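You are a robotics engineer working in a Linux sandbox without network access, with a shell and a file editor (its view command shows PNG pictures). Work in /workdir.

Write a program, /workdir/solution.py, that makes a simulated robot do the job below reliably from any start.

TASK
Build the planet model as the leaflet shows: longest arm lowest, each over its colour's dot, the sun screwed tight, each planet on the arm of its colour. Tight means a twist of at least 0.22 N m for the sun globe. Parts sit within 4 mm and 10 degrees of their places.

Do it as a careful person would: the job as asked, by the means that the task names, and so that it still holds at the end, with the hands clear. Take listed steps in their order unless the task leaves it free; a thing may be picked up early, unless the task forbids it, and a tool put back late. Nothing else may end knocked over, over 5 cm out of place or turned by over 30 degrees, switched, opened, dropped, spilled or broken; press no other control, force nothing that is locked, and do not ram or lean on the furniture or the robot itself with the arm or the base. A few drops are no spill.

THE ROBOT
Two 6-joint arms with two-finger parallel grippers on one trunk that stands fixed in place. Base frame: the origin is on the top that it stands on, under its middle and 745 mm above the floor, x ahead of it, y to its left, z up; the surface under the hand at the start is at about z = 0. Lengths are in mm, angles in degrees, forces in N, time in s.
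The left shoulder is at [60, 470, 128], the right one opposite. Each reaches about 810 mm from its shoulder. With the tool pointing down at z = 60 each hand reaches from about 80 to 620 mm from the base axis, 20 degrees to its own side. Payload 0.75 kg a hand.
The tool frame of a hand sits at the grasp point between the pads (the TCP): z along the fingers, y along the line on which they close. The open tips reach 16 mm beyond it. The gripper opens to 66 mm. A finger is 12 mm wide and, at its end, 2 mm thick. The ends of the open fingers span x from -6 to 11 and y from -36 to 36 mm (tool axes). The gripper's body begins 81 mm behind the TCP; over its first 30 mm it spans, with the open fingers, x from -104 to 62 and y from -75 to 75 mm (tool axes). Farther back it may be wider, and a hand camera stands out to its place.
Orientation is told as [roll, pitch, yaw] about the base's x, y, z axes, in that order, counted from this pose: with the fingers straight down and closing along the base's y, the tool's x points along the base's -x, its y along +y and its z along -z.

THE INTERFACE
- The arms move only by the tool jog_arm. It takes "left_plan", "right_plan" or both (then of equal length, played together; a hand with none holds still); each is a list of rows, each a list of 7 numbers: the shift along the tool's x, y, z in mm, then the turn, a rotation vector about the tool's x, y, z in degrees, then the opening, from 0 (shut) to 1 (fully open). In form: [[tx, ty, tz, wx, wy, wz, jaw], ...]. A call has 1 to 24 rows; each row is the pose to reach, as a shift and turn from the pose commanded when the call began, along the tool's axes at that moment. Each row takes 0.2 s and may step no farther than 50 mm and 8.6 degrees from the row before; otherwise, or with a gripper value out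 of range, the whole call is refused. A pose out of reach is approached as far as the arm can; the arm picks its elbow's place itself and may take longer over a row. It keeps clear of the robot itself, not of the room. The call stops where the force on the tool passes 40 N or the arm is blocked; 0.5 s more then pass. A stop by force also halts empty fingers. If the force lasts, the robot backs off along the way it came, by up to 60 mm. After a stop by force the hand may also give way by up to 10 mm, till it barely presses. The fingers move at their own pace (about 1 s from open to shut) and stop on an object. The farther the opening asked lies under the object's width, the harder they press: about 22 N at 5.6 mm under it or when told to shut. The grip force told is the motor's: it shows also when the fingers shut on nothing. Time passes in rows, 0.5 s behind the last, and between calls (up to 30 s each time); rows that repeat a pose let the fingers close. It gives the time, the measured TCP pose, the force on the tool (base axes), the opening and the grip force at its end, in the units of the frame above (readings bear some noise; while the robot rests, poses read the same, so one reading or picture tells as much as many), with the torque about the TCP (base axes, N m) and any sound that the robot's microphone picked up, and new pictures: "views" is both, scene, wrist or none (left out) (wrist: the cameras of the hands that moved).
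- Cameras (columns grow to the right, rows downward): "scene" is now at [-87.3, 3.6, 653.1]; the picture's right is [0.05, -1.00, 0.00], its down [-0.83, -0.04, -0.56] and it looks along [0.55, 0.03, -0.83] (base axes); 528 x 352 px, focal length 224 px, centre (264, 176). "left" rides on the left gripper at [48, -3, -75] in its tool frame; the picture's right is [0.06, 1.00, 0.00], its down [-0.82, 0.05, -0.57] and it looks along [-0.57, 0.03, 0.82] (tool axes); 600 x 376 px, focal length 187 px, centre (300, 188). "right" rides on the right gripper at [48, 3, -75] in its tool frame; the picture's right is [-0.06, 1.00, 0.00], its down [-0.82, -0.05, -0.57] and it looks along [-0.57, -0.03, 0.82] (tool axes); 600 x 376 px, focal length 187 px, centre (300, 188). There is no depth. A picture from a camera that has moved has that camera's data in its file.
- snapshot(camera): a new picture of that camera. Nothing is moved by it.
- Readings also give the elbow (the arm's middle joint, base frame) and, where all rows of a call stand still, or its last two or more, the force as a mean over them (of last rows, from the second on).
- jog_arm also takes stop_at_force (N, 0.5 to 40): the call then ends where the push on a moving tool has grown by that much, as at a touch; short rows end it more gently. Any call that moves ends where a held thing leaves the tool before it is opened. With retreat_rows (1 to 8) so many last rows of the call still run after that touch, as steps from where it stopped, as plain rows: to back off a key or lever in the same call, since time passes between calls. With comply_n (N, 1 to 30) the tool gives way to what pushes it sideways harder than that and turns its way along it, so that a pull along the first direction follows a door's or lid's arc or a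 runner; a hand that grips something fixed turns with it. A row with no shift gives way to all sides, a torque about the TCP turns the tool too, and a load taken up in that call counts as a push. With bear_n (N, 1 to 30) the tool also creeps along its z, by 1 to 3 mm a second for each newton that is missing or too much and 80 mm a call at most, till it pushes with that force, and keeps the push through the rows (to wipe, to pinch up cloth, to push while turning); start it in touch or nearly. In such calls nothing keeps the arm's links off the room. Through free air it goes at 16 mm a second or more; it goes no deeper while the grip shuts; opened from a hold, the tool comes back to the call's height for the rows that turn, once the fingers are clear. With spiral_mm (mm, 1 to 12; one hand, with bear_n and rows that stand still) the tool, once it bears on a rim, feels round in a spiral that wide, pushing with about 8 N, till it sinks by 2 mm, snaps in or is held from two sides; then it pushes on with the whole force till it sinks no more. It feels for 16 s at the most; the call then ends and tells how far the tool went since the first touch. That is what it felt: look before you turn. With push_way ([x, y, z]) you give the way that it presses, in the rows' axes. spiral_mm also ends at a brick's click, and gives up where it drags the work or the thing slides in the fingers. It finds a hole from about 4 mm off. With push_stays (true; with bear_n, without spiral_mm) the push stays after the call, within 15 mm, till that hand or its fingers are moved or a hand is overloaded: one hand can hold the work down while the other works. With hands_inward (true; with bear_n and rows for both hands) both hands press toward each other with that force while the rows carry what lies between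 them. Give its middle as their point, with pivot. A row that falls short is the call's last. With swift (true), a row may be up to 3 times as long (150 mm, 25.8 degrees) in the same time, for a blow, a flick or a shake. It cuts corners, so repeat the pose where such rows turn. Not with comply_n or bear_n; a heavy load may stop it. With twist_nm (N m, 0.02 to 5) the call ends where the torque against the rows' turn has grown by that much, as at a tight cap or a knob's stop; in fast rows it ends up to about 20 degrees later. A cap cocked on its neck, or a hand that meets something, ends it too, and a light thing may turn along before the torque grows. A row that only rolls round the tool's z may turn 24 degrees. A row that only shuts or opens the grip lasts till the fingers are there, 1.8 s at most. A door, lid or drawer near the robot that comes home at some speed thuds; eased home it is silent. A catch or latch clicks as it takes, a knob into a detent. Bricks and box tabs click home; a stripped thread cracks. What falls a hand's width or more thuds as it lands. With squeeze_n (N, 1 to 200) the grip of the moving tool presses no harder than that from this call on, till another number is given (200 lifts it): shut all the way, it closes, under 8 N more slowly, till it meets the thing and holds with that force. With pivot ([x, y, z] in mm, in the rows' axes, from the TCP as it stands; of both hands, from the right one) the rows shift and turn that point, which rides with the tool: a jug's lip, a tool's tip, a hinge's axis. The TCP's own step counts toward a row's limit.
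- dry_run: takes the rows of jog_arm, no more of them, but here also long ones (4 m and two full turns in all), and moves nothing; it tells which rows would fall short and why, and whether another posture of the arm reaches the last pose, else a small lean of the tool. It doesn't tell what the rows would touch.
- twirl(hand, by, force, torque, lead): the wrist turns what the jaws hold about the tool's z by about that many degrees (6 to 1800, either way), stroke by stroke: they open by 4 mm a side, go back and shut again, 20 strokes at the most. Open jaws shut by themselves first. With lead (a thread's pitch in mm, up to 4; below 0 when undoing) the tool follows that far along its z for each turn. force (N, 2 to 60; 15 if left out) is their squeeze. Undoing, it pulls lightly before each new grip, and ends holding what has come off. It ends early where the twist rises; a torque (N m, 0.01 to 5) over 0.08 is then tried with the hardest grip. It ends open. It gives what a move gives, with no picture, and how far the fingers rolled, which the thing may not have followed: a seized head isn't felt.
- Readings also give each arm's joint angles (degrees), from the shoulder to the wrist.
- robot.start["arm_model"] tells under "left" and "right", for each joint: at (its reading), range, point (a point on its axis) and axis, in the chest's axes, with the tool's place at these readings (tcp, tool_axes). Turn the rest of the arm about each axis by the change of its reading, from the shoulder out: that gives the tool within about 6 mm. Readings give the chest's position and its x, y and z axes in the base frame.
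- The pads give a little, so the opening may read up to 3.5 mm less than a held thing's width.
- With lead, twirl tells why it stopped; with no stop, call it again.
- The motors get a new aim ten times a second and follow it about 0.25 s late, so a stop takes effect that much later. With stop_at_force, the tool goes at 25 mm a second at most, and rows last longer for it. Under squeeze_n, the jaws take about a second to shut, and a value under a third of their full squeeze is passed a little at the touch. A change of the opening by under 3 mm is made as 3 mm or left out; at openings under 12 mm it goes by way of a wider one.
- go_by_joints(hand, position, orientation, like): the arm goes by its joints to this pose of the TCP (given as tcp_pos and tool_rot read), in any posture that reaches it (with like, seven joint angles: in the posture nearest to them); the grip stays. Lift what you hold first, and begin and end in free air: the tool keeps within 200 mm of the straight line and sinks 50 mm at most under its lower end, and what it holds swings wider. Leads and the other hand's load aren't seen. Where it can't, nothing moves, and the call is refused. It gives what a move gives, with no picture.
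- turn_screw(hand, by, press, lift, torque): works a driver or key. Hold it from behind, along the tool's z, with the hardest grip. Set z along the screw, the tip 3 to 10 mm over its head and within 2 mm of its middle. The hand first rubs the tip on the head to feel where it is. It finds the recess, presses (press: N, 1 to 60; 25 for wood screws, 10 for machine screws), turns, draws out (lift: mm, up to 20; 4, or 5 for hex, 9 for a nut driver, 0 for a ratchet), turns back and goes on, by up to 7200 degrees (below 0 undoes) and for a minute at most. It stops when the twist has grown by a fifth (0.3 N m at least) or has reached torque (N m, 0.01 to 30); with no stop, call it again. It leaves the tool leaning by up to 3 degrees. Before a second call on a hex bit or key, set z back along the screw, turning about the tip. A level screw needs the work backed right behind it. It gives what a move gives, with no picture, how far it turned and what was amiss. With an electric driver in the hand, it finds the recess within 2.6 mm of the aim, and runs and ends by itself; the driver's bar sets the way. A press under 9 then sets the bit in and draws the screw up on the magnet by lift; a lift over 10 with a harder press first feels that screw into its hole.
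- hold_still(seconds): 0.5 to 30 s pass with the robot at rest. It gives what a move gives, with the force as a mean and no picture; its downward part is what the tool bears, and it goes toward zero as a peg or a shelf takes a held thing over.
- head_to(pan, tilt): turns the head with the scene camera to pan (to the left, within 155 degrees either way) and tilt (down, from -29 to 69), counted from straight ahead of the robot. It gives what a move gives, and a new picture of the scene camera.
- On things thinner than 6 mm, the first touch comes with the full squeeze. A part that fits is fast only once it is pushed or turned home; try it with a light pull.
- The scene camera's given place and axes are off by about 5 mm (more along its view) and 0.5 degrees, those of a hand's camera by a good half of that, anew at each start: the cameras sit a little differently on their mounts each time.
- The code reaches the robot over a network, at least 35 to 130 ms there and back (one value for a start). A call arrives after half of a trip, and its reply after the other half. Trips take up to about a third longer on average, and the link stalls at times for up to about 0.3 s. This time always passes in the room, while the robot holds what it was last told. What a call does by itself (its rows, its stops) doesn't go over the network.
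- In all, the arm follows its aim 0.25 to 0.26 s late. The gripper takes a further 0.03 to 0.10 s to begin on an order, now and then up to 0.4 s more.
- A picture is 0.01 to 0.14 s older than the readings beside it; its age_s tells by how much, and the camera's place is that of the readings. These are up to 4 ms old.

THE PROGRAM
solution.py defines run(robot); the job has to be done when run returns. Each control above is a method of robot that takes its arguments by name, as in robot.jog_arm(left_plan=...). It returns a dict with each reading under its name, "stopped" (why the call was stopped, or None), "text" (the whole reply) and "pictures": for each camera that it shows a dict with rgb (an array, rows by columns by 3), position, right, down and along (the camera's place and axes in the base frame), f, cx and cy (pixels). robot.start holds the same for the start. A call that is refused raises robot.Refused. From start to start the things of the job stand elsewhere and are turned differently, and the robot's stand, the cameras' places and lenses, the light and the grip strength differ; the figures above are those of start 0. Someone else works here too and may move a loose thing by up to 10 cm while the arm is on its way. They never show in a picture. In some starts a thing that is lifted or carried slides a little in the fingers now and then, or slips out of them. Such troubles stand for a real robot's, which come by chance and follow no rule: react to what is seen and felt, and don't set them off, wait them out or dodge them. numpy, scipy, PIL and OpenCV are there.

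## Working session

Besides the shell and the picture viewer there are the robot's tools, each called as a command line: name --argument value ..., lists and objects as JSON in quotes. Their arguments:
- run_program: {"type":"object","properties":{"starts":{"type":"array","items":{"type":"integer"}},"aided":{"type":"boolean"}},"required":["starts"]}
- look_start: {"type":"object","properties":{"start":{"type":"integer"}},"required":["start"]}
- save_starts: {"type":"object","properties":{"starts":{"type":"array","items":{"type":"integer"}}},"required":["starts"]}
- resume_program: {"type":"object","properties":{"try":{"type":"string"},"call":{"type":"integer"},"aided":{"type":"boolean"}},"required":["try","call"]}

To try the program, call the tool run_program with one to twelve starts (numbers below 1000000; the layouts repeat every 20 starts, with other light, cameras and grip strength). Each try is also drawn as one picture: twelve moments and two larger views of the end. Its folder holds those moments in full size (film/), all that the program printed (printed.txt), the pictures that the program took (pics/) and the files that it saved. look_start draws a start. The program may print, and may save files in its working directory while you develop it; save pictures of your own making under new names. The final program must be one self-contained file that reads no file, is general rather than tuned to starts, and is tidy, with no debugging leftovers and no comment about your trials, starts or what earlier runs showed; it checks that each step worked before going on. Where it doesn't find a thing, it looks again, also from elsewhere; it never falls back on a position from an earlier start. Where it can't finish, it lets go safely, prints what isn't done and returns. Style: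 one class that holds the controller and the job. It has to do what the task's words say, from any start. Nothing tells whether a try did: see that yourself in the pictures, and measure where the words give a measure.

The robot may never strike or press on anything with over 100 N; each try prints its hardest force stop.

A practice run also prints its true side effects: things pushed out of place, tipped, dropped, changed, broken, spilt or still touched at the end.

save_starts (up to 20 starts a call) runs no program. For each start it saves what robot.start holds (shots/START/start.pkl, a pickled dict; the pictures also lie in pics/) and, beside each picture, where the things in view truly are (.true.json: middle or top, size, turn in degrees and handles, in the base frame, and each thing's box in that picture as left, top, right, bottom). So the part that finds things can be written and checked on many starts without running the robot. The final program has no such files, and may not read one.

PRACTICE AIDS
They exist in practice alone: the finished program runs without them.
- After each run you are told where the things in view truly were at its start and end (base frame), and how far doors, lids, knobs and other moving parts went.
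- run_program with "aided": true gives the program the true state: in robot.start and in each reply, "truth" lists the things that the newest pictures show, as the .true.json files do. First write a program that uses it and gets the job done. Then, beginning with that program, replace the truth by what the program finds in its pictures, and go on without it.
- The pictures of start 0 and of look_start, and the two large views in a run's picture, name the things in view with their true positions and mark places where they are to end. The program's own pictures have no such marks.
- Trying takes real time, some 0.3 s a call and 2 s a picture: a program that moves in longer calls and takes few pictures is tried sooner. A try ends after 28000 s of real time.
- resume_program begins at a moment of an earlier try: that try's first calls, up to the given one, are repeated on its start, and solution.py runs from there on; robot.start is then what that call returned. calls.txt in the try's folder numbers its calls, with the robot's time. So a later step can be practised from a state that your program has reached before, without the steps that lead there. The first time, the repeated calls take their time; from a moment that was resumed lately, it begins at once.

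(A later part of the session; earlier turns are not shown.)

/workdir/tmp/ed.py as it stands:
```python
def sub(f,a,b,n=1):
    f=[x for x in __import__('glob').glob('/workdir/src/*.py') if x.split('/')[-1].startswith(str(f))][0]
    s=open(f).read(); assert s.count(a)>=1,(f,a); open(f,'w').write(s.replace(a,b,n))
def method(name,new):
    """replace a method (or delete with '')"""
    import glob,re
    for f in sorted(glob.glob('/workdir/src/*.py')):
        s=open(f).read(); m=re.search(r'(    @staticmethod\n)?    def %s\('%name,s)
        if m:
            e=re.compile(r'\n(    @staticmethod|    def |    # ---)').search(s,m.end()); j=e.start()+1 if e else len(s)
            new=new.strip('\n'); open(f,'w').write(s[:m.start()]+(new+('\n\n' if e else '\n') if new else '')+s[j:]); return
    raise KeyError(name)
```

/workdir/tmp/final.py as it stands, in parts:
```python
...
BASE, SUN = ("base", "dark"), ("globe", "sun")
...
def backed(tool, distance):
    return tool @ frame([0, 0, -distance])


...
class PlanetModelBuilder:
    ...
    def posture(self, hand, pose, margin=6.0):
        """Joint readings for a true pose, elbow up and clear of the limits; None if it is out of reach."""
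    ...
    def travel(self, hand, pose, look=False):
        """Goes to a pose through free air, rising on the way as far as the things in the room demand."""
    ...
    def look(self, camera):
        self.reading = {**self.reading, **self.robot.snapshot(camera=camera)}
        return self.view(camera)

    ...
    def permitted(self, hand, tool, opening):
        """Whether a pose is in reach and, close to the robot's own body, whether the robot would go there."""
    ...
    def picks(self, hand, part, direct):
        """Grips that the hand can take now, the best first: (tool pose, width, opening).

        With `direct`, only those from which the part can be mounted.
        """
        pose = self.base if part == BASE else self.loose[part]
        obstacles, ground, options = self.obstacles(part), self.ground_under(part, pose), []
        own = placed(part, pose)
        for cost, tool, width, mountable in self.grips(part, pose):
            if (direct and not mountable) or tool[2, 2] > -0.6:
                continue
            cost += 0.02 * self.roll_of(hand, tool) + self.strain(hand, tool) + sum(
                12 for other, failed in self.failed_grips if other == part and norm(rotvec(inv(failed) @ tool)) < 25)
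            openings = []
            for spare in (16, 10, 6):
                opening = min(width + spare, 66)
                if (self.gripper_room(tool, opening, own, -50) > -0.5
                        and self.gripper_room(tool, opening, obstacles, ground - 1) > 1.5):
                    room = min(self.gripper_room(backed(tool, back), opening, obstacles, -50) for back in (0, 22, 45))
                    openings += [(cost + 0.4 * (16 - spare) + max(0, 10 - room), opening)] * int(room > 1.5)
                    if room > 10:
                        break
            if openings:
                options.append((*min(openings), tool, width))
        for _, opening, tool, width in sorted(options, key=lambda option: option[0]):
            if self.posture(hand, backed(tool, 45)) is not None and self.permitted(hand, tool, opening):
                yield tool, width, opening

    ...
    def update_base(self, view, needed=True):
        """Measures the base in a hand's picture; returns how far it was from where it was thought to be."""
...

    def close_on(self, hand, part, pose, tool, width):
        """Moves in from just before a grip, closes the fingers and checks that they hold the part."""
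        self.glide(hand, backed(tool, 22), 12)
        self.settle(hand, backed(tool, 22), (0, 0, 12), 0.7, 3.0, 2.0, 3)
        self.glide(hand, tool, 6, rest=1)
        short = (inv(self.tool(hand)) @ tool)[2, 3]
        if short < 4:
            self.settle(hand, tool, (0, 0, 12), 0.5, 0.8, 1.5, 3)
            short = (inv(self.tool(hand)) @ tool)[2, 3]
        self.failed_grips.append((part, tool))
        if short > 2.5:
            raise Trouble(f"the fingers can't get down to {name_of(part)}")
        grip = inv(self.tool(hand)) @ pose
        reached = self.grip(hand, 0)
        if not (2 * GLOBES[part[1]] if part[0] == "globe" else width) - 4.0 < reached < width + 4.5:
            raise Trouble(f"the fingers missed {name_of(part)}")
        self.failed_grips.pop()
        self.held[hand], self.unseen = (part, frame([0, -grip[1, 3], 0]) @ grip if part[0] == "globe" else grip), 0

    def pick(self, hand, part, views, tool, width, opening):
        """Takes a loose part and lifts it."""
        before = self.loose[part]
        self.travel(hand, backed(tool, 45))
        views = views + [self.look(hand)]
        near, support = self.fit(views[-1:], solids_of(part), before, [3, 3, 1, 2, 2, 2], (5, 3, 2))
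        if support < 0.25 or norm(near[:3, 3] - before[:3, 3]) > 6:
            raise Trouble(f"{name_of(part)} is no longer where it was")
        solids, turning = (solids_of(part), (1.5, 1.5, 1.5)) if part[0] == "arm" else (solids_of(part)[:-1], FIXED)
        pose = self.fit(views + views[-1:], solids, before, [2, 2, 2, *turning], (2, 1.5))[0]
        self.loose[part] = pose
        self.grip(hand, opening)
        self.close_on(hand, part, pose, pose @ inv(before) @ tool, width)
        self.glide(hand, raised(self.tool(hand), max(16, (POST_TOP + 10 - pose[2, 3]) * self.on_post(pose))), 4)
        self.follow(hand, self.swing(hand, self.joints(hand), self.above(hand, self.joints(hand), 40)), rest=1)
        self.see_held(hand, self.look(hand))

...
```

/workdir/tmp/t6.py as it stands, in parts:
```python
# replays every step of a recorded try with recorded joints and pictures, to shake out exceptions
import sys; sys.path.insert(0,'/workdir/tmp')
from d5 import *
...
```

```bash
cd /workdir; for s in 31400 52201 7782 460003 90124 333345 8106 271828 650009; do echo "== $s: go_by_joints at $(grep -n go_by_joints runs/061_start$s/calls.txt | cut -d: -f1 | awk 'NR%2' | tr '\n' ' ') dry $(grep -c dry_run runs/061_start$s/calls.txt)"; done; sed -n '930,1282p' runs/061_start8106/calls.txt | awk '{printf "%s:%s ", $1,substr($4,1,3)}'; cat dev/devkit.py; cat tmp/sol_main.py
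```

```text
== 31400: go_by_joints at 1 162 166 230 234 337 341 552 878  dry 30
== 52201: go_by_joints at 1 367 371 422 426 574  dry 39
== 7782: go_by_joints at 1 535 837  dry 91
== 460003: go_by_joints at 1 549 634 666 869  dry 33
== 90124: go_by_joints at 1 542  dry 63
== 333345: go_by_joints at 1 55 60 75 80 98 103 661  dry 65
== 8106: go_by_joints at 1 595 970 973 987 990 1007 1010 1024 1027 1041 1044 1060 1063 1077 1080 1094 1097 1114 1117 1131 1134 1148 1151 1213 1216  dry 68
== 271828: go_by_joints at 1 536  dry 43
== 650009: go_by_joints at 1 568  dry 59
930:jog 931:sna 932:jog 933:jog 934:sna 935:jog 936:jog 937:jog 938:jog 939:jog 940:jog 941:jog 942:jog 943:jog 944:jog 945:jog 946:jog 947:jog 948:jog 949:jog 950:jog 951:jog 952:jog 953:sna 954:jog 955:jog 956:jog 957:sna 958:jog 959:dry 960:jog 961:dry 962:jog 963:jog 964:dry 965:jog 966:jog 967:sna 968:jog 969:jog 970:go_ 971:go_ 972:jog 973:go_ 974:go_ 975:jog 976:dry 977:jog 978:dry 979:jog 980:jog 981:dry 982:jog 983:jog 984:sna 985:jog 986:jog 987:go_ 988:go_ 989:jog 990:go_ 991:go_ 992:jog 993:dry 994:jog 995:dry 996:jog 997:jog 998:dry 999:jog 1000:jog 1001:sna 1002:jog 1003:jog 1004:jog 1005:jog 1006:jog 1007:go_ 1008:go_ 1009:jog 1010:go_ 1011:go_ 1012:jog 1013:dry 1014:jog 1015:dry 1016:jog 1017:jog 1018:dry 1019:jog 1020:jog 1021:sna 1022:jog 1023:jog 1024:go_ 1025:go_ 1026:jog 1027:go_ 1028:go_ 1029:jog 1030:dry 1031:jog 1032:dry 1033:jog 1034:jog 1035:dry 1036:jog 1037:jog 1038:sna 1039:jog 1040:jog 1041:go_ 1042:go_ 1043:jog 1044:go_ 1045:go_ 1046:jog 1047:dry 1048:jog 1049:dry 1050:jog 1051:jog 1052:dry 1053:jog 1054:jog 1055:sna 1056:jog 1057:jog 1058:jog 1059:jog 1060:go_ 1061:go_ 1062:jog 1063:go_ 1064:go_ 1065:jog 1066:dry 1067:jog 1068:dry 1069:jog 1070:jog 1071:dry 1072:jog 1073:jog 1074:sna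 1075:jog 1076:jog 1077:go_ 1078:go_ 1079:jog 1080:go_ 1081:go_ 1082:jog 1083:dry 1084:jog 1085:dry 1086:jog 1087:jog 1088:dry 1089:jog 1090:jog 1091:sna 1092:jog 1093:jog 1094:go_ 1095:go_ 1096:jog 1097:go_ 1098:go_ 1099:jog 1100:dry 1101:jog 1102:dry 1103:jog 1104:jog 1105:dry 1106:jog 1107:jog 1108:sna 1109:jog 1110:jog 1111:jog 1112:jog 1113:jog 1114:go_ 1115:go_ 1116:jog 1117:go_ 1118:go_ 1119:jog 1120:dry 1121:jog 1122:dry 1123:jog 1124:jog 1125:dry 1126:jog 1127:jog 1128:sna 1129:jog 1130:jog 1131:go_ 1132:go_ 1133:jog 1134:go_ 1135:go_ 1136:jog 1137:dry 1138:jog 1139:dry 1140:jog 1141:jog 1142:dry 1143:jog 1144:jog 1145:sna 1146:jog 1147:jog 1148:go_ 1149:go_ 1150:jog 1151:go_ 1152:go_ 1153:jog 1154:jog 1155:jog 1156:dry 1157:jog 1158:sna 1159:jog 1160:jog 1161:jog 1162:jog 1163:jog 1164:jog 1165:jog 1166:jog 1167:jog 1168:jog 1169:sna 1170:dry 1171:dry 1172:jog 1173:jog 1174:sna 1175:jog 1176:jog 1177:jog 1178:sna 1179:jog 1180:jog 1181:jog 1182:jog 1183:jog 1184:jog 1185:jog 1186:jog 1187:sna 1188:jog 1189:jog 1190:jog 1191:sna 1192:jog 1193:jog 1194:jog 1195:dry 1196:jog 1197:jog 1198:dry 1199:jog 1200:jog 1201:dry 1202:jog 1203:jog 1204:dry 1205:jog 1206:jog 1207:sna 1208:jog 1209:jog 1210:jog 1211:jog 1212:jog 1213:go_ 1214:go_ 1215:jog 1216:go_ 1217:go_ 1218:jog 1219:dry 1220:jog 1221:dry 1222:jog 1223:jog 1224:dry 1225:jog 1226:jog 1227:sna 1228:jog 1229:jog 1230:jog 1231:jog 1232:jog 1233:jog 1234:jog 1235:jog 1236:jog 1237:jog 1238:jog 1239:jog 1240:sna 1241:jog 1242:sna 1243:jog 1244:jog 1245:sna 1246:jog 1247:jog 1248:jog 1249:jog 1250:jog 1251:sna 1252:jog 1253:jog 1254:jog 1255:sna 1256:jog 1257:jog 1258:jog 1259:jog 1260:jog 1261:jog 1262:jog 1263:jog 1264:jog 1265:jog 1266:jog 1267:jog 1268:jog 1269:jog 1270:jog 1271:sna 1272:jog 1273:jog 1274:jog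 1275:sna 1276:jog 1277:jog 1278:jog 1279:dry 1280:jog 1281:jog 1282:jog """development harness: logs, saves views and state"""
import re,sys,glob,pickle,time,os
import numpy as np
np.set_printoptions(precision=2,suppress=True,linewidth=220)
def load(src='/workdir/src'):
    code=''.join(open(f).read() for f in sorted(glob.glob(src+'/*.py')))
    ns={}; exec(compile(code,'built','exec'),ns); return ns,code
class Spy:
    def __init__(s,robot): s._r=robot; s.start=robot.start; s.Refused=robot.Refused; s.n=0
    def __getattr__(s,k):
        f=getattr(s._r,k)
        def g(**a):
            r=f(**a); s.n+=1
            print(s.n,k,' / '.join(l for l in r['text'].split('\n') if not re.match(r'(t|left_[\w ]+|right_[\w ]+|chest \w+|head pan, tilt):',l)),file=open('texts.txt','a'))
            return r
        return g
def find_state(r):
    me=np.r_[r['t'],r['left_joint angles'],r['right_joint angles']]; best=(1e9,None)
    for f in sorted(glob.glob('/workdir/runs/*/states.txt')):
        for l in open(f):
            w=l.split(); d=abs(np.array(w[1:],float)-me).sum()
            if d<=best[0]: best=(d,f.replace('states.txt',f'state_{w[0]}.pkl'))
    print('resumed',best); return best[1]
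def dev(Base):
    class Dev(Base):
        def __init__(s,robot,state=None):
            s.logf=open('log.txt','a'); s.nview=0; os.makedirs('v',exist_ok=True); s.t0=time.time()
            robot=Spy(robot)
            if state is None and robot.start['t']>0: state=find_state(robot.start)
            if state is None: super().__init__(robot)
            else:
                d=pickle.load(open(state,'rb')); robot.n=d.pop('_n'); s.failures=0; s.__dict__.update(d); s.robot=robot; s.reading={**s.reading,**robot.start}
        def note(s,*w):
            print(f"[c{s.robot.n} v{s.nview} t{s.reading.get('t',0):.0f} w{time.time()-s.t0:.0f}]",*[round(float(x),2) if isinstance(x,(float,np.floating)) else x for x in w],file=s.logf,flush=True)
        def view(s,c):
            v=super().view(c); s.nview+=1; v['n']=s.nview
            pickle.dump({**v,'image':v['image'].astype('u1'),'truth':s.reading.get('truth'),'call':s.robot.n},open(f'v/{s.nview:03d}.pkl','wb'))
            return v
        def send(s,hand,commands,look=False,**o):
            q0,c0=s.joints(hand),s.command[hand]
            r=super().send(hand,commands,look,**o)
            pickle.dump(dict(hand=hand,q0=q0,c0=c0,cmds=np.array(commands),q1=s.joints(hand),held=s.held.get(hand,[None])[0],by=sys._getframe(2).f_code.co_name,up=sys._getframe(3).f_code.co_name,n=s.robot.n,force=s.reading[hand+'_force'],torque=s.reading[hand+'_ft_torque']),open('moves.pkl','ab'))
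            return r
        def save(s,name):
            d={k:v for k,v in s.__dict__.items() if k not in('robot','logf','t0')}; d['_n']=s.robot.n; d['trouble']=d['trouble'] and str(d['trouble'])
            pickle.dump(d,open(f'state_{name}.pkl','wb')); s.note('STATE',name)
            print(name,s.reading['t'],*s.reading['left_joint angles'],*s.reading['right_joint angles'],file=open('states.txt','a'))
        def checkpoint(s,part): s.save(f"{s.robot.n}")
        def truth(s,name,r=None):
            for t in (r or s.reading).get('truth') or []:
                if t['name'].startswith(name): return t
    return Dev

def guarded(c,f):
    import traceback
    try: f()
    except Exception as e:
        c.note('END',repr(e)); print(traceback.format_exc(),file=open('tb.txt','w'))

def at_call(Base,robot,run,call,trouble=None):
    """controller for a moment of a try that has no state of its own"""
    fs=[f for f in glob.glob(f'/workdir/runs/{run}/state_*.pkl') if int(f.split('_')[-1][:-4])<=call]
    c=dev(Base)(robot,max(fs,key=lambda f:int(f.split('_')[-1][:-4]))); f=open(f'/workdir/runs/{run}/moves.pkl','rb')
    while 1:
        try: m=pickle.load(f)
        except EOFError: break
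        if c.robot.n<m['n']<=call: c.command[m['hand']]=m['cmds'][-1]
    c.robot.n=call; c.trouble=trouble
    return c

def auto(Base,robot):
    """find the try and call that this resume starts from; take over a trouble logged at that call"""
    r=robot.start; best=(1e9,)
    for d in sorted(glob.glob('/workdir/runs/0[3-9]*')+glob.glob('/workdir/runs/1*')):
        if not(os.path.exists(d+'/calls.txt') and os.path.exists(d+'/moves.pkl')): continue
        ns=[int(w[0]) for w in map(str.split,open(d+'/calls.txt')) if w and w[0].isdigit() and abs(float(w[1])-r['t'])<0.11]
        if not ns: continue
        f=open(d+'/moves.pkl','rb')
        while 1:
            try: m=pickle.load(f)
            except EOFError: break
            if abs(m['n']-ns[-1])<6:
                e=abs(np.delete(r[m['hand']+'_joint angles'],2)-m['q1']).sum()
                if e<=best[0]: best=(e,d.split('/')[-1],ns[-1])
    _,run,call=best; print(best)
    tr=[l.split('TROUBLE')[1] for l in open(f'/workdir/runs/{run}/log.txt') if l.startswith(f'[c{call} ') and 'TROUBLE' in l]
    return at_call(Base,robot,run,call,tr[0] if tr else None)
import sys; sys.path.insert(0,'/workdir/dev')
import devkit; ns,_=devkit.load(); globals().update(ns)
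def run(robot):
    c=devkit.dev(PlanetModelBuilder)(robot)
    devkit.guarded(c,c.build)
```

```bash
cd /workdir && cat > tmp/sol_probe2.py <<'E'
def run(robot):
    s=robot.start
    print(s['text'])
    for c in ('scene','right'): robot.snapshot(camera=c)
E
cp tmp/sol_probe2.py solution.py
```

```text
(no output)
```

resume_program --try "061_start8106" --call 969

```text
start 8106: the program ran to its end; ended at 1549 s after 2 calls; force stops 0; side effects: none; picture: runs/062_start8106/film.png
truly, at the start (base frame, mm): planet model base middle [344.0, 36.0, 60.0], turned -82.0 degrees; purple planet arm middle [293.0, 362.0, 55.0], turned -3.0 degrees; neptune globe middle [473.0, -202.0, 27.0], turned -146.0 degrees; teal planet arm middle [291.0, 478.0, 50.0], turned -3.0 degrees; uranus globe middle [236.0, -381.0, 28.0], turned 59.0 degrees; yellow planet arm middle [275.0, 305.0, 44.0], turned -3.0 degrees; saturn globe middle [340.0, -265.0, 33.0], turned 180.0 degrees; orange planet arm middle [272.0, 421.0, 39.0], turned -3.0 degrees; jupiter globe middle [354.0, -139.0, 26.0], turned 12.0 degrees; red planet arm middle [438.0, 413.0, 33.0], turned 177.0 degrees; mars globe middle [284.0, -208.0, 23.0], turned 154.0 degrees; blue planet arm middle [392.0, 232.0, 20.0], turned -163.0 degrees; earth globe middle [323.0, -326.0, 25.0], turned -22.0 degrees; white planet arm middle [454.0, 471.0, 22.0], turned 177.0 degrees; venus globe middle [200.0, -302.0, 25.0], turned -77.0 degrees; grey planet arm middle [455.0, 354.0, 17.0], turned 177.0 degrees
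truly, at the end (base frame, mm): planet model base middle [270.0, -12.0, 60.0], turned 147.0 degrees; purple planet arm middle [208.0, 30.0, 65.0], turned 146.0 degrees; neptune globe middle [474.0, -202.0, 27.0], turned -146.0 degrees; teal planet arm middle [326.0, -48.0, 71.0], turned -33.0 degrees; uranus globe middle [237.0, -381.0, 28.0], turned 59.0 degrees; yellow planet arm middle [267.0, -70.0, 76.0], turned -93.0 degrees; saturn globe middle [263.0, -135.0, 124.0], turned -120.0 degrees; orange planet arm middle [272.0, 39.0, 82.0], turned 88.0 degrees; jupiter globe middle [275.0, 96.0, 127.0], turned -20.0 degrees; red planet arm middle [232.0, -31.0, 87.0], turned -153.0 degrees; mars globe middle [188.0, -53.0, 116.0], turned -179.0 degrees; blue planet arm middle [303.0, 5.0, 92.0], turned 27.0 degrees; earth globe middle [341.0, 23.0, 118.0], turned -23.0 degrees; white planet arm middle [245.0, 5.0, 98.0], turned 147.0 degrees; venus globe middle [216.0, 25.0, 118.0], turned -70.0 degrees; grey planet arm middle [290.0, -25.0, 103.0], turned -34.0 degrees
t: 1549.1
left_tcp_pos: [335.0, 423.7, 288.7]
left_tool_rot: [4.0, 0.6, -0.7]
left_force: [4.0, -1.9, 1.9]
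left_ft_torque: [0.11, 0.2, 0.01]
left_gripper_width: 33.5
left_grasp_force: 0.0
left_joint angles: [12.3, -13.4, 0.0, 93.0, -3.9, 101.8, 10.8]
left_elbow: [48.9, 472.0, 433.9]
right_tcp_pos: [217.6, -400.3, 59.2]
right_tool_rot: [1.1, -26.6, 60.6]
right_force: [-2.7, -3.0, 6.3]
right_ft_torque: [0.01, 0.24, 0.15]
right_gripper_width: 43.7
right_grasp_force: 0.0
right_joint angles: [-4.9, -36.9, 0.0, 160.4, 32.4, 50.6, -85.4]
right_elbow: [-72.1, -459.2, 404.0]
right hand out of reach, approached as far as the arm can: row 4 (row 4: the arm would meet the robot's body; short by 7.0 mm and 0.0 degrees)
right joints allow a turn about the tool's z of: [70.0, 0.0]
chest position: [-0.2, 0.0, 128.0]
chest axes: [[1.0, 0.0, 0.0], [0.0, 1.0, 0.0], [0.0, 0.0, 1.0]]
head pan, tilt: [0.1, 56.0]
```

```bash
cd /workdir && cp tmp/final_049.py solution.py && sed -n 1,135p src/00_head.py; cat tmp/sol_map.py
```

```text
"""Builds the planet model: eight arms on the post, the sun on top, a planet on each arm.

Lengths are in mm and angles in degrees. Poses are 4 x 4 matrices.
"""
import re
from contextlib import suppress
from itertools import product

import cv2
import numpy as np
from numpy.linalg import inv, norm
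from scipy import ndimage
from scipy.optimize import least_squares
from scipy.spatial.transform import Rotation

UP = np.array([0.0, 0.0, 1.0])
# the spread of three values that a fit is to leave alone
FIXED = (0.01, 0.01, 0.01)
JOINTS = [0, 1, 3, 4, 5, 6]
# how far each joint misses its aim when it is nudged
JOINT_SCATTER = np.array([0.06, 0.12, 0.15, 0.1, 0.12, 0.12])
SHOULDER = {"left": np.array([60.0, 470.0, 128.0]), "right": np.array([60.0, -470.0, 128.0])}
# within this distance of a shoulder or the mast, the hand may meet the robot's own body
NEAR_BODY = 215.0
# sections of a finger in the tool's axes: z, from x, to x, from y, to y (y from the pad outward)
FINGER = [(16, -2, 9, 0, 1.5), (-48, -26, 28, 2, 26), (-81, -21, 21, 2, 27)]
# the outline of an open finger's end as the hand's camera sees it, and the x at which the pads grip best
FINGERTIP = np.array([[-8.4, 33, -24], [-1.65, 33, 16], [8.65, 33, 16], [14.55, 39.8, -8]])
FINGERTIPS, PAD_MIDDLE = np.array([FINGERTIP, FINGERTIP[::-1] * [1, -1, 1]]), 2.0
# the gripper as boxes (from, to) in the tool's axes, mirrored in y; the first five ride with the fingers
GRIPPER = np.array([
    [[-3, 0, 8], [9.5, 4, 16]], [[-6, 0, 0], [12, 6, 8]], [[-11, 0, -16], [16, 12, 0]], [[-19, 0, -32], [22, 19, -16]],
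    [[-26, 0, -81], [28, 27, -32]], [[-22, 0, -105], [22, 75, -81]], [[20, 0, -95], [62, 14, -72]],
    [[-110, 0, -135], [-20, 28, -90]], [[-42, 0, -240], [42, 42, -100]]], float)
# turn of the view, its slant from the vertical, its distance, and the sideways tip of the hand
CALIBRATION_VIEWS = [(0, 30, 330, 0), (-55, 25, 300, 10), (-100, 15, 270, -8), (-30, 45, 330, -15),
                     (0, 15, 260, 0), (35, 45, 330, 15), (100, 15, 270, 8), (55, 25, 300, -10)]

TABLE_MIDDLE = (310.0, 20.0, 0.0)
DISC_RADIUS, DISC_TOP = 100.0, 18.0
HEX_TOP, POST_TOP = 102.0, 119.0
BOARD_TOP, HOLDER_TOP = 8.0, 22.0
# half the size of the kit's two boards, the holders on the globes' board and the hubs' places on the arms' board
BOARD = np.array([150.0, 120.0])
HOLDERS = np.array([[x, y, HOLDER_TOP] for x in (-100, 0, 100) for y in (-80, 0, 80)])
SLOTS = {"yellow": (-129, -87), "purple": (-129, -29), "orange": (-129, 29), "teal": (-129, 87),
         "blue": (129, -87), "grey": (129, -29), "red": (129, 29), "white": (129, 87)}
DOT_RADIUS = 8.8
# colour: (direction on the disc, distance of the dot from the post, colour of the dot)
DOTS = {
    "purple": (0, 86, (60, 45, 120)), "teal": (180, 86, (55, 140, 135)),
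    "yellow": (120, 86, (160, 140, 50)), "orange": (300, 86, (165, 95, 45)),
    "red": (60, 86, (150, 45, 35)), "blue": (240, 86, (35, 80, 150)),
    "white": (0, 62, (170, 165, 150)), "grey": (180, 62, (100, 95, 90)),
}

# colour: (distance from the hub to the cup, height of the cup's rim), lowest arm first
ARMS = {"purple": (156, 94.8), "teal": (140, 83.6), "yellow": (124, 72.5), "orange": (108, 61.3),
        "red": (92, 50.2), "blue": (79, 39.0), "white": (66, 27.9), "grey": (53, 16.7)}
HUB_RADIUS, HUB_HEIGHT, HUB_FLATS, BORE_RADIUS = 13.9, 11.0, 24.2, 7.08
CUP_RADIUS, CUP_HEIGHT = 5.75, 14.0
# colour: radius
GLOBES = {"purple": 13.5, "teal": 14.0, "yellow": 16.4, "orange": 19.5, "red": 8.9, "blue": 11.45, "white": 10.9,
          "grey": 7.95, "sun": 24.0}
PEG_LENGTH, NECK_LENGTH, NECK_RADIUS, RING_RADIUS = 12.0, 14.9, 11.3, 27.0
# the wrist's stroke in screwing, and the twist (N m) that the sun is tightened to
STROKE, TWIST = 280.0, 0.33
# how far from its arm's direction the hand may stand off a planet's cup, to keep clear of the sun
APPROACH = {"grey": 45, "white": 95, "blue": 105}
BASE, SUN = ("base", "dark"), ("globe", "sun")
PLANETS = [("globe", colour) for colour in reversed(ARMS)]
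HANDS = {"arm": "left", "globe": "right"}
PARTS = [("arm", colour) for colour in ARMS] + [SUN] + PLANETS
# material: (hue, its spread, least saturation), with the disc's white dot as neutral
HUES = {"purple": (82, 11, 0.55), "teal": (178, 16, 0.35), "yellow": (-83.5, 5, 0.55), "orange": (-57, 8, 0.55),
        "red": (-11, 15, 0.5), "blue": (135, 16, 0.5), "brass": (-72, 17, 0.65), "sun": (-77.5, 7, 1.45),
        "green": (180, 40, 0.4)}
RIMS = ("rim", "far rim")
# the globes that aren't of one colour, and their colours
SKINS = {"red": "mars", "blue": "earth"}
MARKINGS = {"mars": ["red", "white"], "earth": ["blue", "white", "green"]}


def rot(vector):
    """Rotation matrix of a rotation vector."""
    return cv2.Rodrigues(np.radians(np.asarray(vector, float)))[0]


def rotvec(matrix):
    """Rotation vector of a rotation matrix."""
    m = matrix[:3, :3]
    v = np.array([m[2, 1] - m[1, 2], m[0, 2] - m[2, 0], m[1, 0] - m[0, 1]]) / 2
    if np.trace(m) < -0.9:
        return np.degrees(cv2.Rodrigues(np.ascontiguousarray(m))[0].ravel())
    return np.degrees(v * np.arctan2(norm(v), (np.trace(m) - 1) / 2) / max(norm(v), 1e-12))


def frame(place=(0, 0, 0), turn=(0, 0, 0)):
    """Pose from a place and a rotation vector or matrix."""
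    pose = np.eye(4)
    pose[:3, :3] = rot(turn) if np.ndim(turn) == 1 else turn
    pose[:3, 3] = place
    return pose


def nudge(six):
    return frame(six[:3], six[3:6])


def apply(pose, points):
    return np.asarray(points, float) @ pose[:3, :3].T + pose[:3, 3]


def unit(vectors):
    vectors = np.asarray(vectors, float)
    return vectors / np.maximum(norm(vectors, axis=-1, keepdims=True), 1e-9)


def heading(angle):
    angle = np.radians(angle)
    return np.stack([np.cos(angle), np.sin(angle), 0 * angle], -1)


def azimuth(vector):
    return np.degrees(np.arctan2(vector[1], vector[0]))


def wrap(angle):
    return (angle + 180) % 360 - 180


def tool_turn(direction, lean):
    """Fingers down, then tipped toward `direction` by `lean`; the hand's camera trails behind."""
    return rot([0, 0, direction]) @ rot([0, -lean, 0]) @ np.diag([-1.0, 1.0, -1.0])

import sys; sys.path.insert(0,'/workdir/dev')
import devkit; ns,_=devkit.load(); globals().update(ns)
def run(robot):
    c=devkit.auto(PlanetModelBuilder,robot)
    def f():
        part=('globe','red'); hand='right'; out=open('map.txt','w'); obs=c.obstacles(part)
        print(c.errors[hand],file=out)
        for shift in (0,12,25):
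            P=np.array([181,-441,21.5]); d=unit((P-SHOULDER[hand])*[1,1,0]); P=P-d*shift
            print('shift',shift,'distance',norm((P-SHOULDER[hand])[:2]),file=out)
            for lean in range(-60,61,6):
                row=''
                for way in range(-180,180,15):
                    tool=frame(P,tool_turn(azimuth(d)+way,lean))@frame([-2,0,5-16])
                    if c.gripper_room(tool,28,obs,-1)<1.5: row+='r'
                    elif c.posture(hand,tool) is None: row+='.' if c.posture(hand,tool,2.) is None else ','
                    elif c.posture(hand,backed(tool,45)) is None: row+=':'
                    else: row+='#' if c.permitted(hand,tool,28) else 'b'
                print(f'{lean:4d}',row,file=out,flush=True)
    devkit.guarded(c,f)
```

```bash
cd /workdir && python - <<'E'
import sys
sys.path.insert(0,'/workdir/tmp')
from ed import *
sub('40', '''            if self.posture(hand, backed(tool, 45)) is not None and self.permitted(hand, tool, opening):
''', '''            way = [backed(tool, back) for back in (0, 22, 45)]
            if self.posture(hand, way[-1]) is not None and all(self.permitted(hand, each, opening) for each in way):
''')
sub('50', '''    def close_on(self, hand, part, pose, tool, width):
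''', '''    def approach(self, hand, part, tool):
        """Goes to just before a grip, which counts as failed until the fingers hold; returns the hand's picture."""
        self.failed_grips.append((part, tool))
        self.travel(hand, backed(tool, 45))
        return self.look(hand)

    def close_on(self, hand, part, pose, tool, width):
''')
sub('50', '''        self.failed_grips.append((part, tool))
        if short > 2.5:
''', '''        if short > 2.5:
''')
sub('50', '''        self.travel(hand, backed(tool, 45))
        views = views + [self.look(hand)]
''', '''        views = views + [self.approach(hand, part, tool)]
''')
sub('50', '''        self.travel(hand, backed(tool, 45))
        if self.update_base(self.look(hand)) > 8:
''', '''        if self.update_base(self.approach(hand, BASE, tool)) > 8:
''')
E
python dev/build.py && diff tmp/final.py tmp/final_049.py; timeout 500 python tmp/t6.py 046_start167 2>&1 | grep -c EXC; cp tmp/final.py tmp/final_063.py; cp tmp/final.py solution.py
```

```text
2149 lines; longest 120 over 130: 0
1311,1312c1311
<             way = [backed(tool, back) for back in (0, 22, 45)]
<             if self.posture(hand, way[-1]) is not None and all(self.permitted(hand, each, opening) for each in way):
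---
>             if self.posture(hand, backed(tool, 45)) is not None and self.permitted(hand, tool, opening):
1568,1573d1566
<     def approach(self, hand, part, tool):
<         """Goes to just before a grip, which counts as failed until the fingers hold; returns the hand's picture."""
<         self.failed_grips.append((part, tool))
<         self.travel(hand, backed(tool, 45))
<         return self.look(hand)
< 
1582a1576
>         self.failed_grips.append((part, tool))
1595c1589,1590
<         views = views + [self.approach(hand, part, tool)]
---
>         self.travel(hand, backed(tool, 45))
>         views = views + [self.look(hand)]
1723c1718,1719
<         if self.update_base(self.approach(hand, BASE, tool)) > 8:
---
>         self.travel(hand, backed(tool, 45))
>         if self.update_base(self.look(hand)) > 8:
0
```

run_program --starts '[8106,5127,147,2046,9002,12017,4400,7709]'

```text
start 8106: the program ran to its end; ended at 1638 s after 1033 calls; force stops 0; side effects: none; picture: runs/063_start8106/film.png
truly, at the start (base frame, mm): planet model base middle [344.0, 36.0, 60.0], turned -82.0 degrees; purple planet arm middle [293.0, 362.0, 55.0], turned -3.0 degrees; neptune globe middle [473.0, -202.0, 27.0], turned -146.0 degrees; teal planet arm middle [291.0, 478.0, 50.0], turned -3.0 degrees; uranus globe middle [236.0, -381.0, 28.0], turned 59.0 degrees; yellow planet arm middle [275.0, 305.0, 44.0], turned -3.0 degrees; saturn globe middle [340.0, -265.0, 33.0], turned 180.0 degrees; orange planet arm middle [272.0, 421.0, 39.0], turned -3.0 degrees; jupiter globe middle [354.0, -139.0, 26.0], turned 12.0 degrees; red planet arm middle [438.0, 413.0, 33.0], turned 177.0 degrees; mars globe middle [284.0, -208.0, 23.0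], turned 154.0 degrees; blue planet arm middle [392.0, 232.0, 20.0], turned -163.0 degrees; earth globe middle [323.0, -326.0, 25.0], turned -22.0 degrees; white planet arm middle [454.0, 471.0, 22.0], turned 177.0 degrees; venus globe middle [200.0, -302.0, 25.0], turned -77.0 degrees; grey planet arm middle [455.0, 354.0, 17.0], turned 177.0 degrees
truly, at the end (base frame, mm): planet model base middle [270.0, -12.0, 60.0], turned 147.0 degrees; purple planet arm middle [208.0, 30.0, 65.0], turned 146.0 degrees; neptune globe middle [141.0, 75.0, 121.0], turned -69.0 degrees; teal planet arm middle [326.0, -49.0, 71.0], turned -33.0 degrees; uranus globe middle [387.0, -89.0, 121.0], turned 65.0 degrees; yellow planet arm middle [267.0, -71.0, 76.0], turned -93.0 degrees; saturn globe middle [262.0, -136.0, 124.0], turned -135.0 degrees; orange planet arm middle [273.0, 39.0, 82.0], turned 87.0 degrees; jupiter globe middle [276.0, 96.0, 127.0], turned -20.0 degrees; red planet arm middle [232.0, -31.0, 87.0], turned -153.0 degrees; mars globe middle [188.0, -54.0, 116.0], turned 179.0 degrees; blue planet arm middle [302.0, 4.0, 92.0], turned 27.0 degrees; earth globe middle [341.0, 24.0, 118.0], turned -23.0 degrees; white planet arm middle [245.0, 4.0, 98.0], turned 146.0 degrees; venus globe middle [215.0, 24.0, 118.0], turned -69.0 degrees; grey planet arm middle [289.0, -25.0, 103.0], turned -34.0 degrees
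The planet model is built.

start 5127: the program ran to its end; ended at 1757 s after 1695 calls; force stops 0; side effects: none; picture: runs/063_start5127/film.png
truly, at the start (base frame, mm): planet model base middle [311.0, -6.0, 60.0], turned 158.0 degrees; purple planet arm middle [284.0, 248.0, 55.0], turned -2.0 degrees; neptune globe middle [403.0, -232.0, 19.0], turned 145.0 degrees; teal planet arm middle [280.0, 364.0, 50.0], turned -2.0 degrees; uranus globe middle [286.0, -271.0, 28.0], turned -104.0 degrees; yellow planet arm middle [267.0, 191.0, 44.0], turned -2.0 degrees; saturn globe middle [340.0, -365.0, 33.0], turned -180.0 degrees; orange planet arm middle [139.0, 260.0, 31.0], turned -93.0 degrees; jupiter globe middle [488.0, -253.0, 34.0], turned 20.0 degrees; red planet arm middle [429.0, 301.0, 33.0], turned 178.0 degrees; mars globe middle [178.0, -441.0, 15.0], turned -28.0 degrees; blue planet arm middle [431.0, 185.0, 28.0], turned 178.0 degrees; earth globe middle [399.0, -324.0, 25.0], turned -83.0 degrees; white planet arm middle [443.0, 359.0, 22.0], turned 178.0 degrees; venus globe middle [265.0, -331.0, 25.0], turned -98.0 degrees; grey planet arm middle [446.0, 243.0, 17.0], turned 178.0 degrees
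truly, at the end (base frame, mm): planet model base middle [270.0, -21.0, 60.0], turned 147.0 degrees; purple planet arm middle [208.0, 21.0, 65.0], turned 146.0 degrees; neptune globe middle [140.0, 66.0, 121.0], turned -138.0 degrees; teal planet arm middle [326.0, -57.0, 71.0], turned -33.0 degrees; uranus globe middle [388.0, -97.0, 121.0], turned -96.0 degrees; yellow planet arm middle [267.0, -79.0, 76.0], turned -93.0 degrees; saturn globe middle [263.0, -144.0, 124.0], turned -123.0 degrees; orange planet arm middle [273.0, 30.0, 82.0], turned 87.0 degrees; jupiter globe middle [275.0, 88.0, 127.0], turned 48.0 degrees; red planet arm middle [232.0, -40.0, 87.0], turned -153.0 degrees; mars globe middle [188.0, -62.0, 116.0], turned -49.0 degrees; blue planet arm middle [303.0, -4.0, 92.0], turned 27.0 degrees; earth globe middle [341.0, 15.0, 118.0], turned -15.0 degrees; white planet arm middle [245.0, -4.0, 98.0], turned 147.0 degrees; venus globe middle [215.0, 16.0, 118.0], turned -81.0 degrees; grey planet arm middle [289.0, -34.0, 103.0], turned -34.0 degrees
The planet model is built.

start 147: the program ran to its end; ended at 1682 s after 1369 calls; force stops 0; side effects: none; picture: runs/063_start147/film.png
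truly, at the start (base frame, mm): planet model base middle [311.0, -6.0, 60.0], turned 158.0 degrees; purple planet arm middle [284.0, 248.0, 55.0], turned -2.0 degrees; neptune globe middle [403.0, -232.0, 19.0], turned 145.0 degrees; teal planet arm middle [280.0, 364.0, 50.0], turned -2.0 degrees; uranus globe middle [286.0, -271.0, 28.0], turned -104.0 degrees; yellow planet arm middle [267.0, 191.0, 44.0], turned -2.0 degrees; saturn globe middle [340.0, -365.0, 33.0], turned -180.0 degrees; orange planet arm middle [139.0, 260.0, 31.0], turned -93.0 degrees; jupiter globe middle [488.0, -253.0, 34.0], turned 20.0 degrees; red planet arm middle [429.0, 301.0, 33.0], turned 178.0 degrees; mars globe middle [178.0, -441.0, 15.0], turned -28.0 degrees; blue planet arm middle [431.0, 185.0, 28.0], turned 178.0 degrees; earth globe middle [399.0, -324.0, 25.0], turned -83.0 degrees; white planet arm middle [443.0, 359.0, 22.0], turned 178.0 degrees; venus globe middle [265.0, -331.0, 25.0], turned -98.0 degrees; grey planet arm middle [446.0, 243.0, 17.0], turned 178.0 degrees
truly, at the end (base frame, mm): planet model base middle [273.0, -19.0, 60.0], turned 147.0 degrees; purple planet arm middle [211.0, 23.0, 65.0], turned 146.0 degrees; neptune globe middle [143.0, 68.0, 121.0], turned -149.0 degrees; teal planet arm middle [328.0, -55.0, 71.0], turned -33.0 degrees; uranus globe middle [390.0, -95.0, 121.0], turned 19.0 degrees; yellow planet arm middle [269.0, -77.0, 76.0], turned -93.0 degrees; saturn globe middle [265.0, -142.0, 124.0], turned -112.0 degrees; orange planet arm middle [275.0, 32.0, 82.0], turned 87.0 degrees; jupiter globe middle [278.0, 89.0, 127.0], turned 48.0 degrees; red planet arm middle [234.0, -38.0, 87.0], turned -153.0 degrees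; mars globe middle [191.0, -60.0, 116.0], turned -127.0 degrees; blue planet arm middle [305.0, -3.0, 92.0], turned 27.0 degrees; earth globe middle [343.0, 16.0, 118.0], turned -9.0 degrees; white planet arm middle [248.0, -2.0, 98.0], turned 146.0 degrees; venus globe middle [218.0, 18.0, 118.0], turned -100.0 degrees; grey planet arm middle [292.0, -32.0, 103.0], turned -34.0 degrees
The planet model is built.

start 2046: the program ran to its end; ended at 1197 s after 642 calls; force stops 0; side effects: none; picture: runs/063_start2046/film.png
truly, at the start (base frame, mm): planet model base middle [344.0, 36.0, 60.0], turned -82.0 degrees; purple planet arm middle [293.0, 362.0, 55.0], turned -3.0 degrees; neptune globe middle [473.0, -202.0, 27.0], turned -146.0 degrees; teal planet arm middle [291.0, 478.0, 50.0], turned -3.0 degrees; uranus globe middle [236.0, -381.0, 28.0], turned 59.0 degrees; yellow planet arm middle [275.0, 305.0, 44.0], turned -3.0 degrees; saturn globe middle [340.0, -265.0, 33.0], turned 180.0 degrees; orange planet arm middle [272.0, 421.0, 39.0], turned -3.0 degrees; jupiter globe middle [354.0, -139.0, 26.0], turned 12.0 degrees; red planet arm middle [438.0, 413.0, 33.0], turned 177.0 degrees; mars globe middle [284.0, -208.0, 23.0], turned 154.0 degrees; blue planet arm middle [392.0, 232.0, 20.0], turned -163.0 degrees; earth globe middle [323.0, -326.0, 25.0], turned -22.0 degrees; white planet arm middle [454.0, 471.0, 22.0], turned 177.0 degrees; venus globe middle [200.0, -302.0, 25.0], turned -77.0 degrees; grey planet arm middle [455.0, 354.0, 17.0], turned 177.0 degrees
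truly, at the end (base frame, mm): planet model base middle [260.0, -12.0, 60.0], turned 147.0 degrees; purple planet arm middle [198.0, 29.0, 65.0], turned 147.0 degrees; neptune globe middle [473.0, -202.0, 27.0], turned -146.0 degrees; teal planet arm middle [316.0, -47.0, 71.0], turned -32.0 degrees; uranus globe middle [236.0, -381.0, 28.0], turned 59.0 degrees; yellow planet arm middle [257.0, -70.0, 76.0], turned -93.0 degrees; saturn globe middle [340.0, -265.0, 33.0], turned 180.0 degrees; orange planet arm middle [262.0, 39.0, 81.0], turned 88.0 degrees; jupiter globe middle [354.0, -139.0, 26.0], turned 12.0 degrees; red planet arm middle [222.0, -32.0, 87.0], turned -152.0 degrees; mars globe middle [284.0, -208.0, 23.0], turned 154.0 degrees; blue planet arm middle [292.0, 6.0, 92.0], turned 28.0 degrees; earth globe middle [323.0, -326.0, 25.0], turned -22.0 degrees; white planet arm middle [235.0, 4.0, 98.0], turned 148.0 degrees; venus globe middle [200.0, -302.0, 25.0], turned -77.0 degrees; grey planet arm middle [280.0, -24.0, 103.0], turned -31.0 degrees
Gave up on the sun: there is no way to take the sun
Not done: the sun, the grey globe, the white globe, the blue globe, the red globe, the orange globe, the yellow globe, the teal globe, the purple globe

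start 9002: the program ran to its end; ended at 1710 s after 1061 calls; force stops 0; side effects: none; picture: runs/063_start9002/film.png
truly, at the start (base frame, mm): planet model base middle [311.0, -67.0, 60.0], turned 73.0 degrees; purple planet arm middle [263.0, 249.0, 55.0], turned -4.0 degrees; neptune globe middle [360.0, -309.0, 27.0], turned -7.0 degrees; teal planet arm middle [224.0, 377.0, 50.0], turned -7.0 degrees; uranus globe middle [165.0, -393.0, 20.0], turned 112.0 degrees; yellow planet arm middle [192.0, 200.0, 44.0], turned 172.0 degrees; saturn globe middle [340.0, -365.0, 33.0], turned 180.0 degrees; orange planet arm middle [243.0, 308.0, 39.0], turned -4.0 degrees; jupiter globe middle [440.0, -234.0, 26.0], turned -79.0 degrees; red planet arm middle [341.0, 155.0, 34.0], turned 104.0 degrees; mars globe middle [175.0, -272.0, 7.0], turned 78.0 degrees; blue planet arm middle [436.0, 150.0, 29.0], turned 45.0 degrees; earth globe middle [494.0, -331.0, 17.0], turned -15.0 degrees; white planet arm middle [426.0, 355.0, 22.0], turned 176.0 degrees; venus globe middle [200.0, -318.0, 25.0], turned -64.0 degrees; grey planet arm middle [425.0, 239.0, 17.0], turned 176.0 degrees
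truly, at the end (base frame, mm): planet model base middle [264.0, -12.0, 60.0], turned 142.0 degrees; purple planet arm middle [206.0, 35.0, 65.0], turned 141.0 degrees; neptune globe middle [142.0, 86.0, 121.0], turned 107.0 degrees; teal planet arm middle [317.0, -53.0, 71.0], turned -38.0 degrees; uranus globe middle [375.0, -98.0, 121.0], turned -101.0 degrees; yellow planet arm middle [256.0, -70.0, 76.0], turned -98.0 degrees; saturn globe middle [247.0, -134.0, 124.0], turned -156.0 degrees; orange planet arm middle [271.0, 39.0, 82.0], turned 83.0 degrees; jupiter globe middle [278.0, 95.0, 127.0], turned -56.0 degrees; red planet arm middle [225.0, -28.0, 87.0], turned -158.0 degrees; mars globe middle [180.0, -47.0, 116.0], turned -57.0 degrees; blue planet arm middle [298.0, 2.0, 92.0], turned 22.0 degrees; earth globe middle [337.0, 18.0, 118.0], turned 66.0 degrees; white planet arm middle [241.0, 7.0, 98.0], turned 141.0 degrees; venus globe middle [213.0, 30.0, 118.0], turned -3.0 degrees; grey planet arm middle [282.0, -27.0, 103.0], turned -39.0 degrees
The planet model is built.

start 12017: the program ran to its end; ended at 1474 s after 875 calls; force stops 0; side effects: none; picture: runs/063_start12017/film.png
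truly, at the start (base frame, mm): planet model base middle [273.0, 90.0, 60.0], turned 114.0 degrees; purple planet arm middle [290.0, 366.0, 55.0], turned -3.0 degrees; neptune globe middle [384.0, -137.0, 19.0], turned 126.0 degrees; teal planet arm middle [289.0, 482.0, 50.0], turned -3.0 degrees; uranus globe middle [145.0, -356.0, 20.0], turned 111.0 degrees; yellow planet arm middle [271.0, 309.0, 44.0], turned -3.0 degrees; saturn globe middle [340.0, -265.0, 33.0], turned 180.0 degrees; orange planet arm middle [270.0, 425.0, 39.0], turned -3.0 degrees; jupiter globe middle [427.0, -229.0, 34.0], turned 16.0 degrees; red planet arm middle [436.0, 417.0, 33.0], turned 177.0 degrees; mars globe middle [311.0, -188.0, 23.0], turned 139.0 degrees; blue planet arm middle [436.0, 300.0, 28.0], turned 177.0 degrees; earth globe middle [340.0, -345.0, 27.0], turned 180.0 degrees; white planet arm middle [452.0, 474.0, 22.0], turned 177.0 degrees; venus globe middle [220.0, -203.0, 25.0], turned -154.0 degrees; grey planet arm middle [452.0, 358.0, 17.0], turned 177.0 degrees
truly, at the end (base frame, mm): planet model base middle [235.0, -19.0, 60.0], turned 24.0 degrees; purple planet arm middle [304.0, 11.0, 65.0], turned 24.0 degrees; neptune globe middle [378.0, 45.0, 121.0], turned 121.0 degrees; teal planet arm middle [174.0, -46.0, 71.0], turned -157.0 degrees; uranus globe middle [107.0, -75.0, 121.0], turned -68.0 degrees; yellow planet arm middle [188.0, 16.0, 76.0], turned 143.0 degrees; saturn globe middle [137.0, 55.0, 124.0], turned -86.0 degrees; orange planet arm middle [276.0, -50.0, 82.0], turned -37.0 degrees; jupiter globe middle [322.0, -84.0, 127.0], turned 29.0 degrees; red planet arm middle [240.0, 23.0, 87.0], turned 84.0 degrees; mars globe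 middle [246.0, 72.0, 116.0], turned 154.0 degrees; blue planet arm middle [231.0, -55.0, 92.0], turned -97.0 degrees; earth globe middle [226.0, -98.0, 118.0], turned -149.0 degrees; white planet arm middle [262.0, -7.0, 98.0], turned 24.0 degrees; venus globe middle [296.0, 7.0, 118.0], turned -100.0 degrees; grey planet arm middle [214.0, -28.0, 103.0], turned -157.0 degrees
The planet model is built.

start 4400: the program ran to its end; ended at 1518 s after 923 calls; force stops 0; side effects: none; picture: runs/063_start4400/film.png
truly, at the start (base frame, mm): planet model base middle [354.0, 97.0, 60.0], turned -38.0 degrees; purple planet arm middle [302.0, 352.0, 55.0], turned 1.0 degrees; neptune globe middle [364.0, -173.0, 27.0], turned 107.0 degrees; teal planet arm middle [292.0, 468.0, 50.0], turned 1.0 degrees; uranus globe middle [183.0, -440.0, 10.0], turned -36.0 degrees; yellow planet arm middle [286.0, 294.0, 44.0], turned 1.0 degrees; saturn globe middle [340.0, -265.0, 33.0], turned 180.0 degrees; orange planet arm middle [277.0, 410.0, 39.0], turned 1.0 degrees; jupiter globe middle [422.0, -147.0, 34.0], turned 142.0 degrees; red planet arm middle [443.0, 412.0, 33.0], turned -179.0 degrees; mars globe middle [255.0, -298.0, 23.0], turned -67.0 degrees; blue planet arm middle [451.0, 296.0, 28.0], turned -179.0 degrees; earth globe middle [340.0, -345.0, 27.0], turned 180.0 degrees; white planet arm middle [455.0, 470.0, 22.0], turned -179.0 degrees; venus globe middle [191.0, -185.0, 25.0], turned 175.0 degrees; grey planet arm middle [463.0, 354.0, 17.0], turned -179.0 degrees
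truly, at the end (base frame, mm): planet model base middle [263.0, -5.0, 60.0], turned 152.0 degrees; purple planet arm middle [197.0, 31.0, 65.0], turned 151.0 degrees; neptune globe middle [127.0, 71.0, 121.0], turned 170.0 degrees; teal planet arm middle [321.0, -37.0, 71.0], turned -28.0 degrees; uranus globe middle [386.0, -72.0, 121.0], turned 35.0 degrees; yellow planet arm middle [264.0, -64.0, 76.0], turned -88.0 degrees; saturn globe middle [266.0, -130.0, 124.0], turned -163.0 degrees; orange planet arm middle [261.0, 45.0, 82.0], turned 92.0 degrees; jupiter globe middle [258.0, 102.0, 127.0], turned 163.0 degrees; red planet arm middle [226.0, -28.0, 87.0], turned -148.0 degrees; mars globe middle [185.0, -54.0, 116.0], turned -34.0 degrees; blue planet arm middle [294.0, 13.0, 92.0], turned 32.0 degrees; earth globe middle [330.0, 36.0, 118.0], turned -165.0 degrees; white planet arm middle [237.0, 9.0, 98.0], turned 152.0 degrees; venus globe middle [205.0, 26.0, 118.0], turned 173.0 degrees; grey planet arm middle [283.0, -17.0, 103.0], turned -29.0 degrees
The planet model is built.

start 7709: the program ran to its end; ended at 1584 s after 962 calls; force stops 0; side effects: none; picture: runs/063_start7709/film.png
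truly, at the start (base frame, mm): planet model base middle [244.0, -44.0, 60.0], turned -78.0 degrees; purple planet arm middle [104.0, 316.0, 47.0], turned -118.0 degrees; neptune globe middle [390.0, -293.0, 27.0], turned 61.0 degrees; teal planet arm middle [277.0, 362.0, 50.0], turned 0.0 degrees; uranus globe middle [181.0, -400.0, 20.0], turned 15.0 degrees; yellow planet arm middle [269.0, 188.0, 44.0], turned 0.0 degrees; saturn globe middle [369.0, -227.0, 23.0], turned -87.0 degrees; orange planet arm middle [254.0, 262.0, 39.0], turned -153.0 degrees; jupiter globe middle [487.0, -285.0, 34.0], turned -149.0 degrees; red planet arm middle [427.0, 304.0, 33.0], turned -180.0 degrees; mars globe middle [295.0, -470.0, 23.0], turned 84.0 degrees; blue planet arm middle [441.0, 158.0, 29.0], turned 124.0 degrees; earth globe middle [434.0, -323.0, 25.0], turned 6.0 degrees; white planet arm middle [440.0, 362.0, 22.0], turned -180.0 degrees; venus globe middle [261.0, -345.0, 25.0], turned 73.0 degrees; grey planet arm middle [447.0, 246.0, 17.0], turned -180.0 degrees
truly, at the end (base frame, mm): planet model base middle [260.0, -15.0, 60.0], turned 141.0 degrees; purple planet arm middle [203.0, 33.0, 65.0], turned 139.0 degrees; neptune globe middle [141.0, 86.0, 121.0], turned 132.0 degrees; teal planet arm middle [311.0, -58.0, 71.0], turned -39.0 degrees; uranus globe middle [368.0, -104.0, 121.0], turned -114.0 degrees; yellow planet arm middle [250.0, -73.0, 76.0], turned -100.0 degrees; saturn globe middle [239.0, -137.0, 124.0], turned -47.0 degrees; orange planet arm middle [268.0, 35.0, 82.0], turned 80.0 degrees; jupiter globe middle [278.0, 91.0, 127.0], turned -128.0 degrees; red planet arm middle [219.0, -30.0, 87.0], turned -160.0 degrees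; mars globe middle [173.0, -47.0, 116.0], turned 155.0 degrees; blue planet arm middle [294.0, -3.0, 92.0], turned 20.0 degrees; earth globe middle [334.0, 12.0, 118.0], turned 38.0 degrees; white planet arm middle [237.0, 3.0, 98.0], turned 140.0 degrees; venus globe middle [209.0, 27.0, 118.0], turned 83.0 degrees; grey planet arm middle [277.0, -31.0, 103.0], turned -41.0 degrees
The planet model is built.
```

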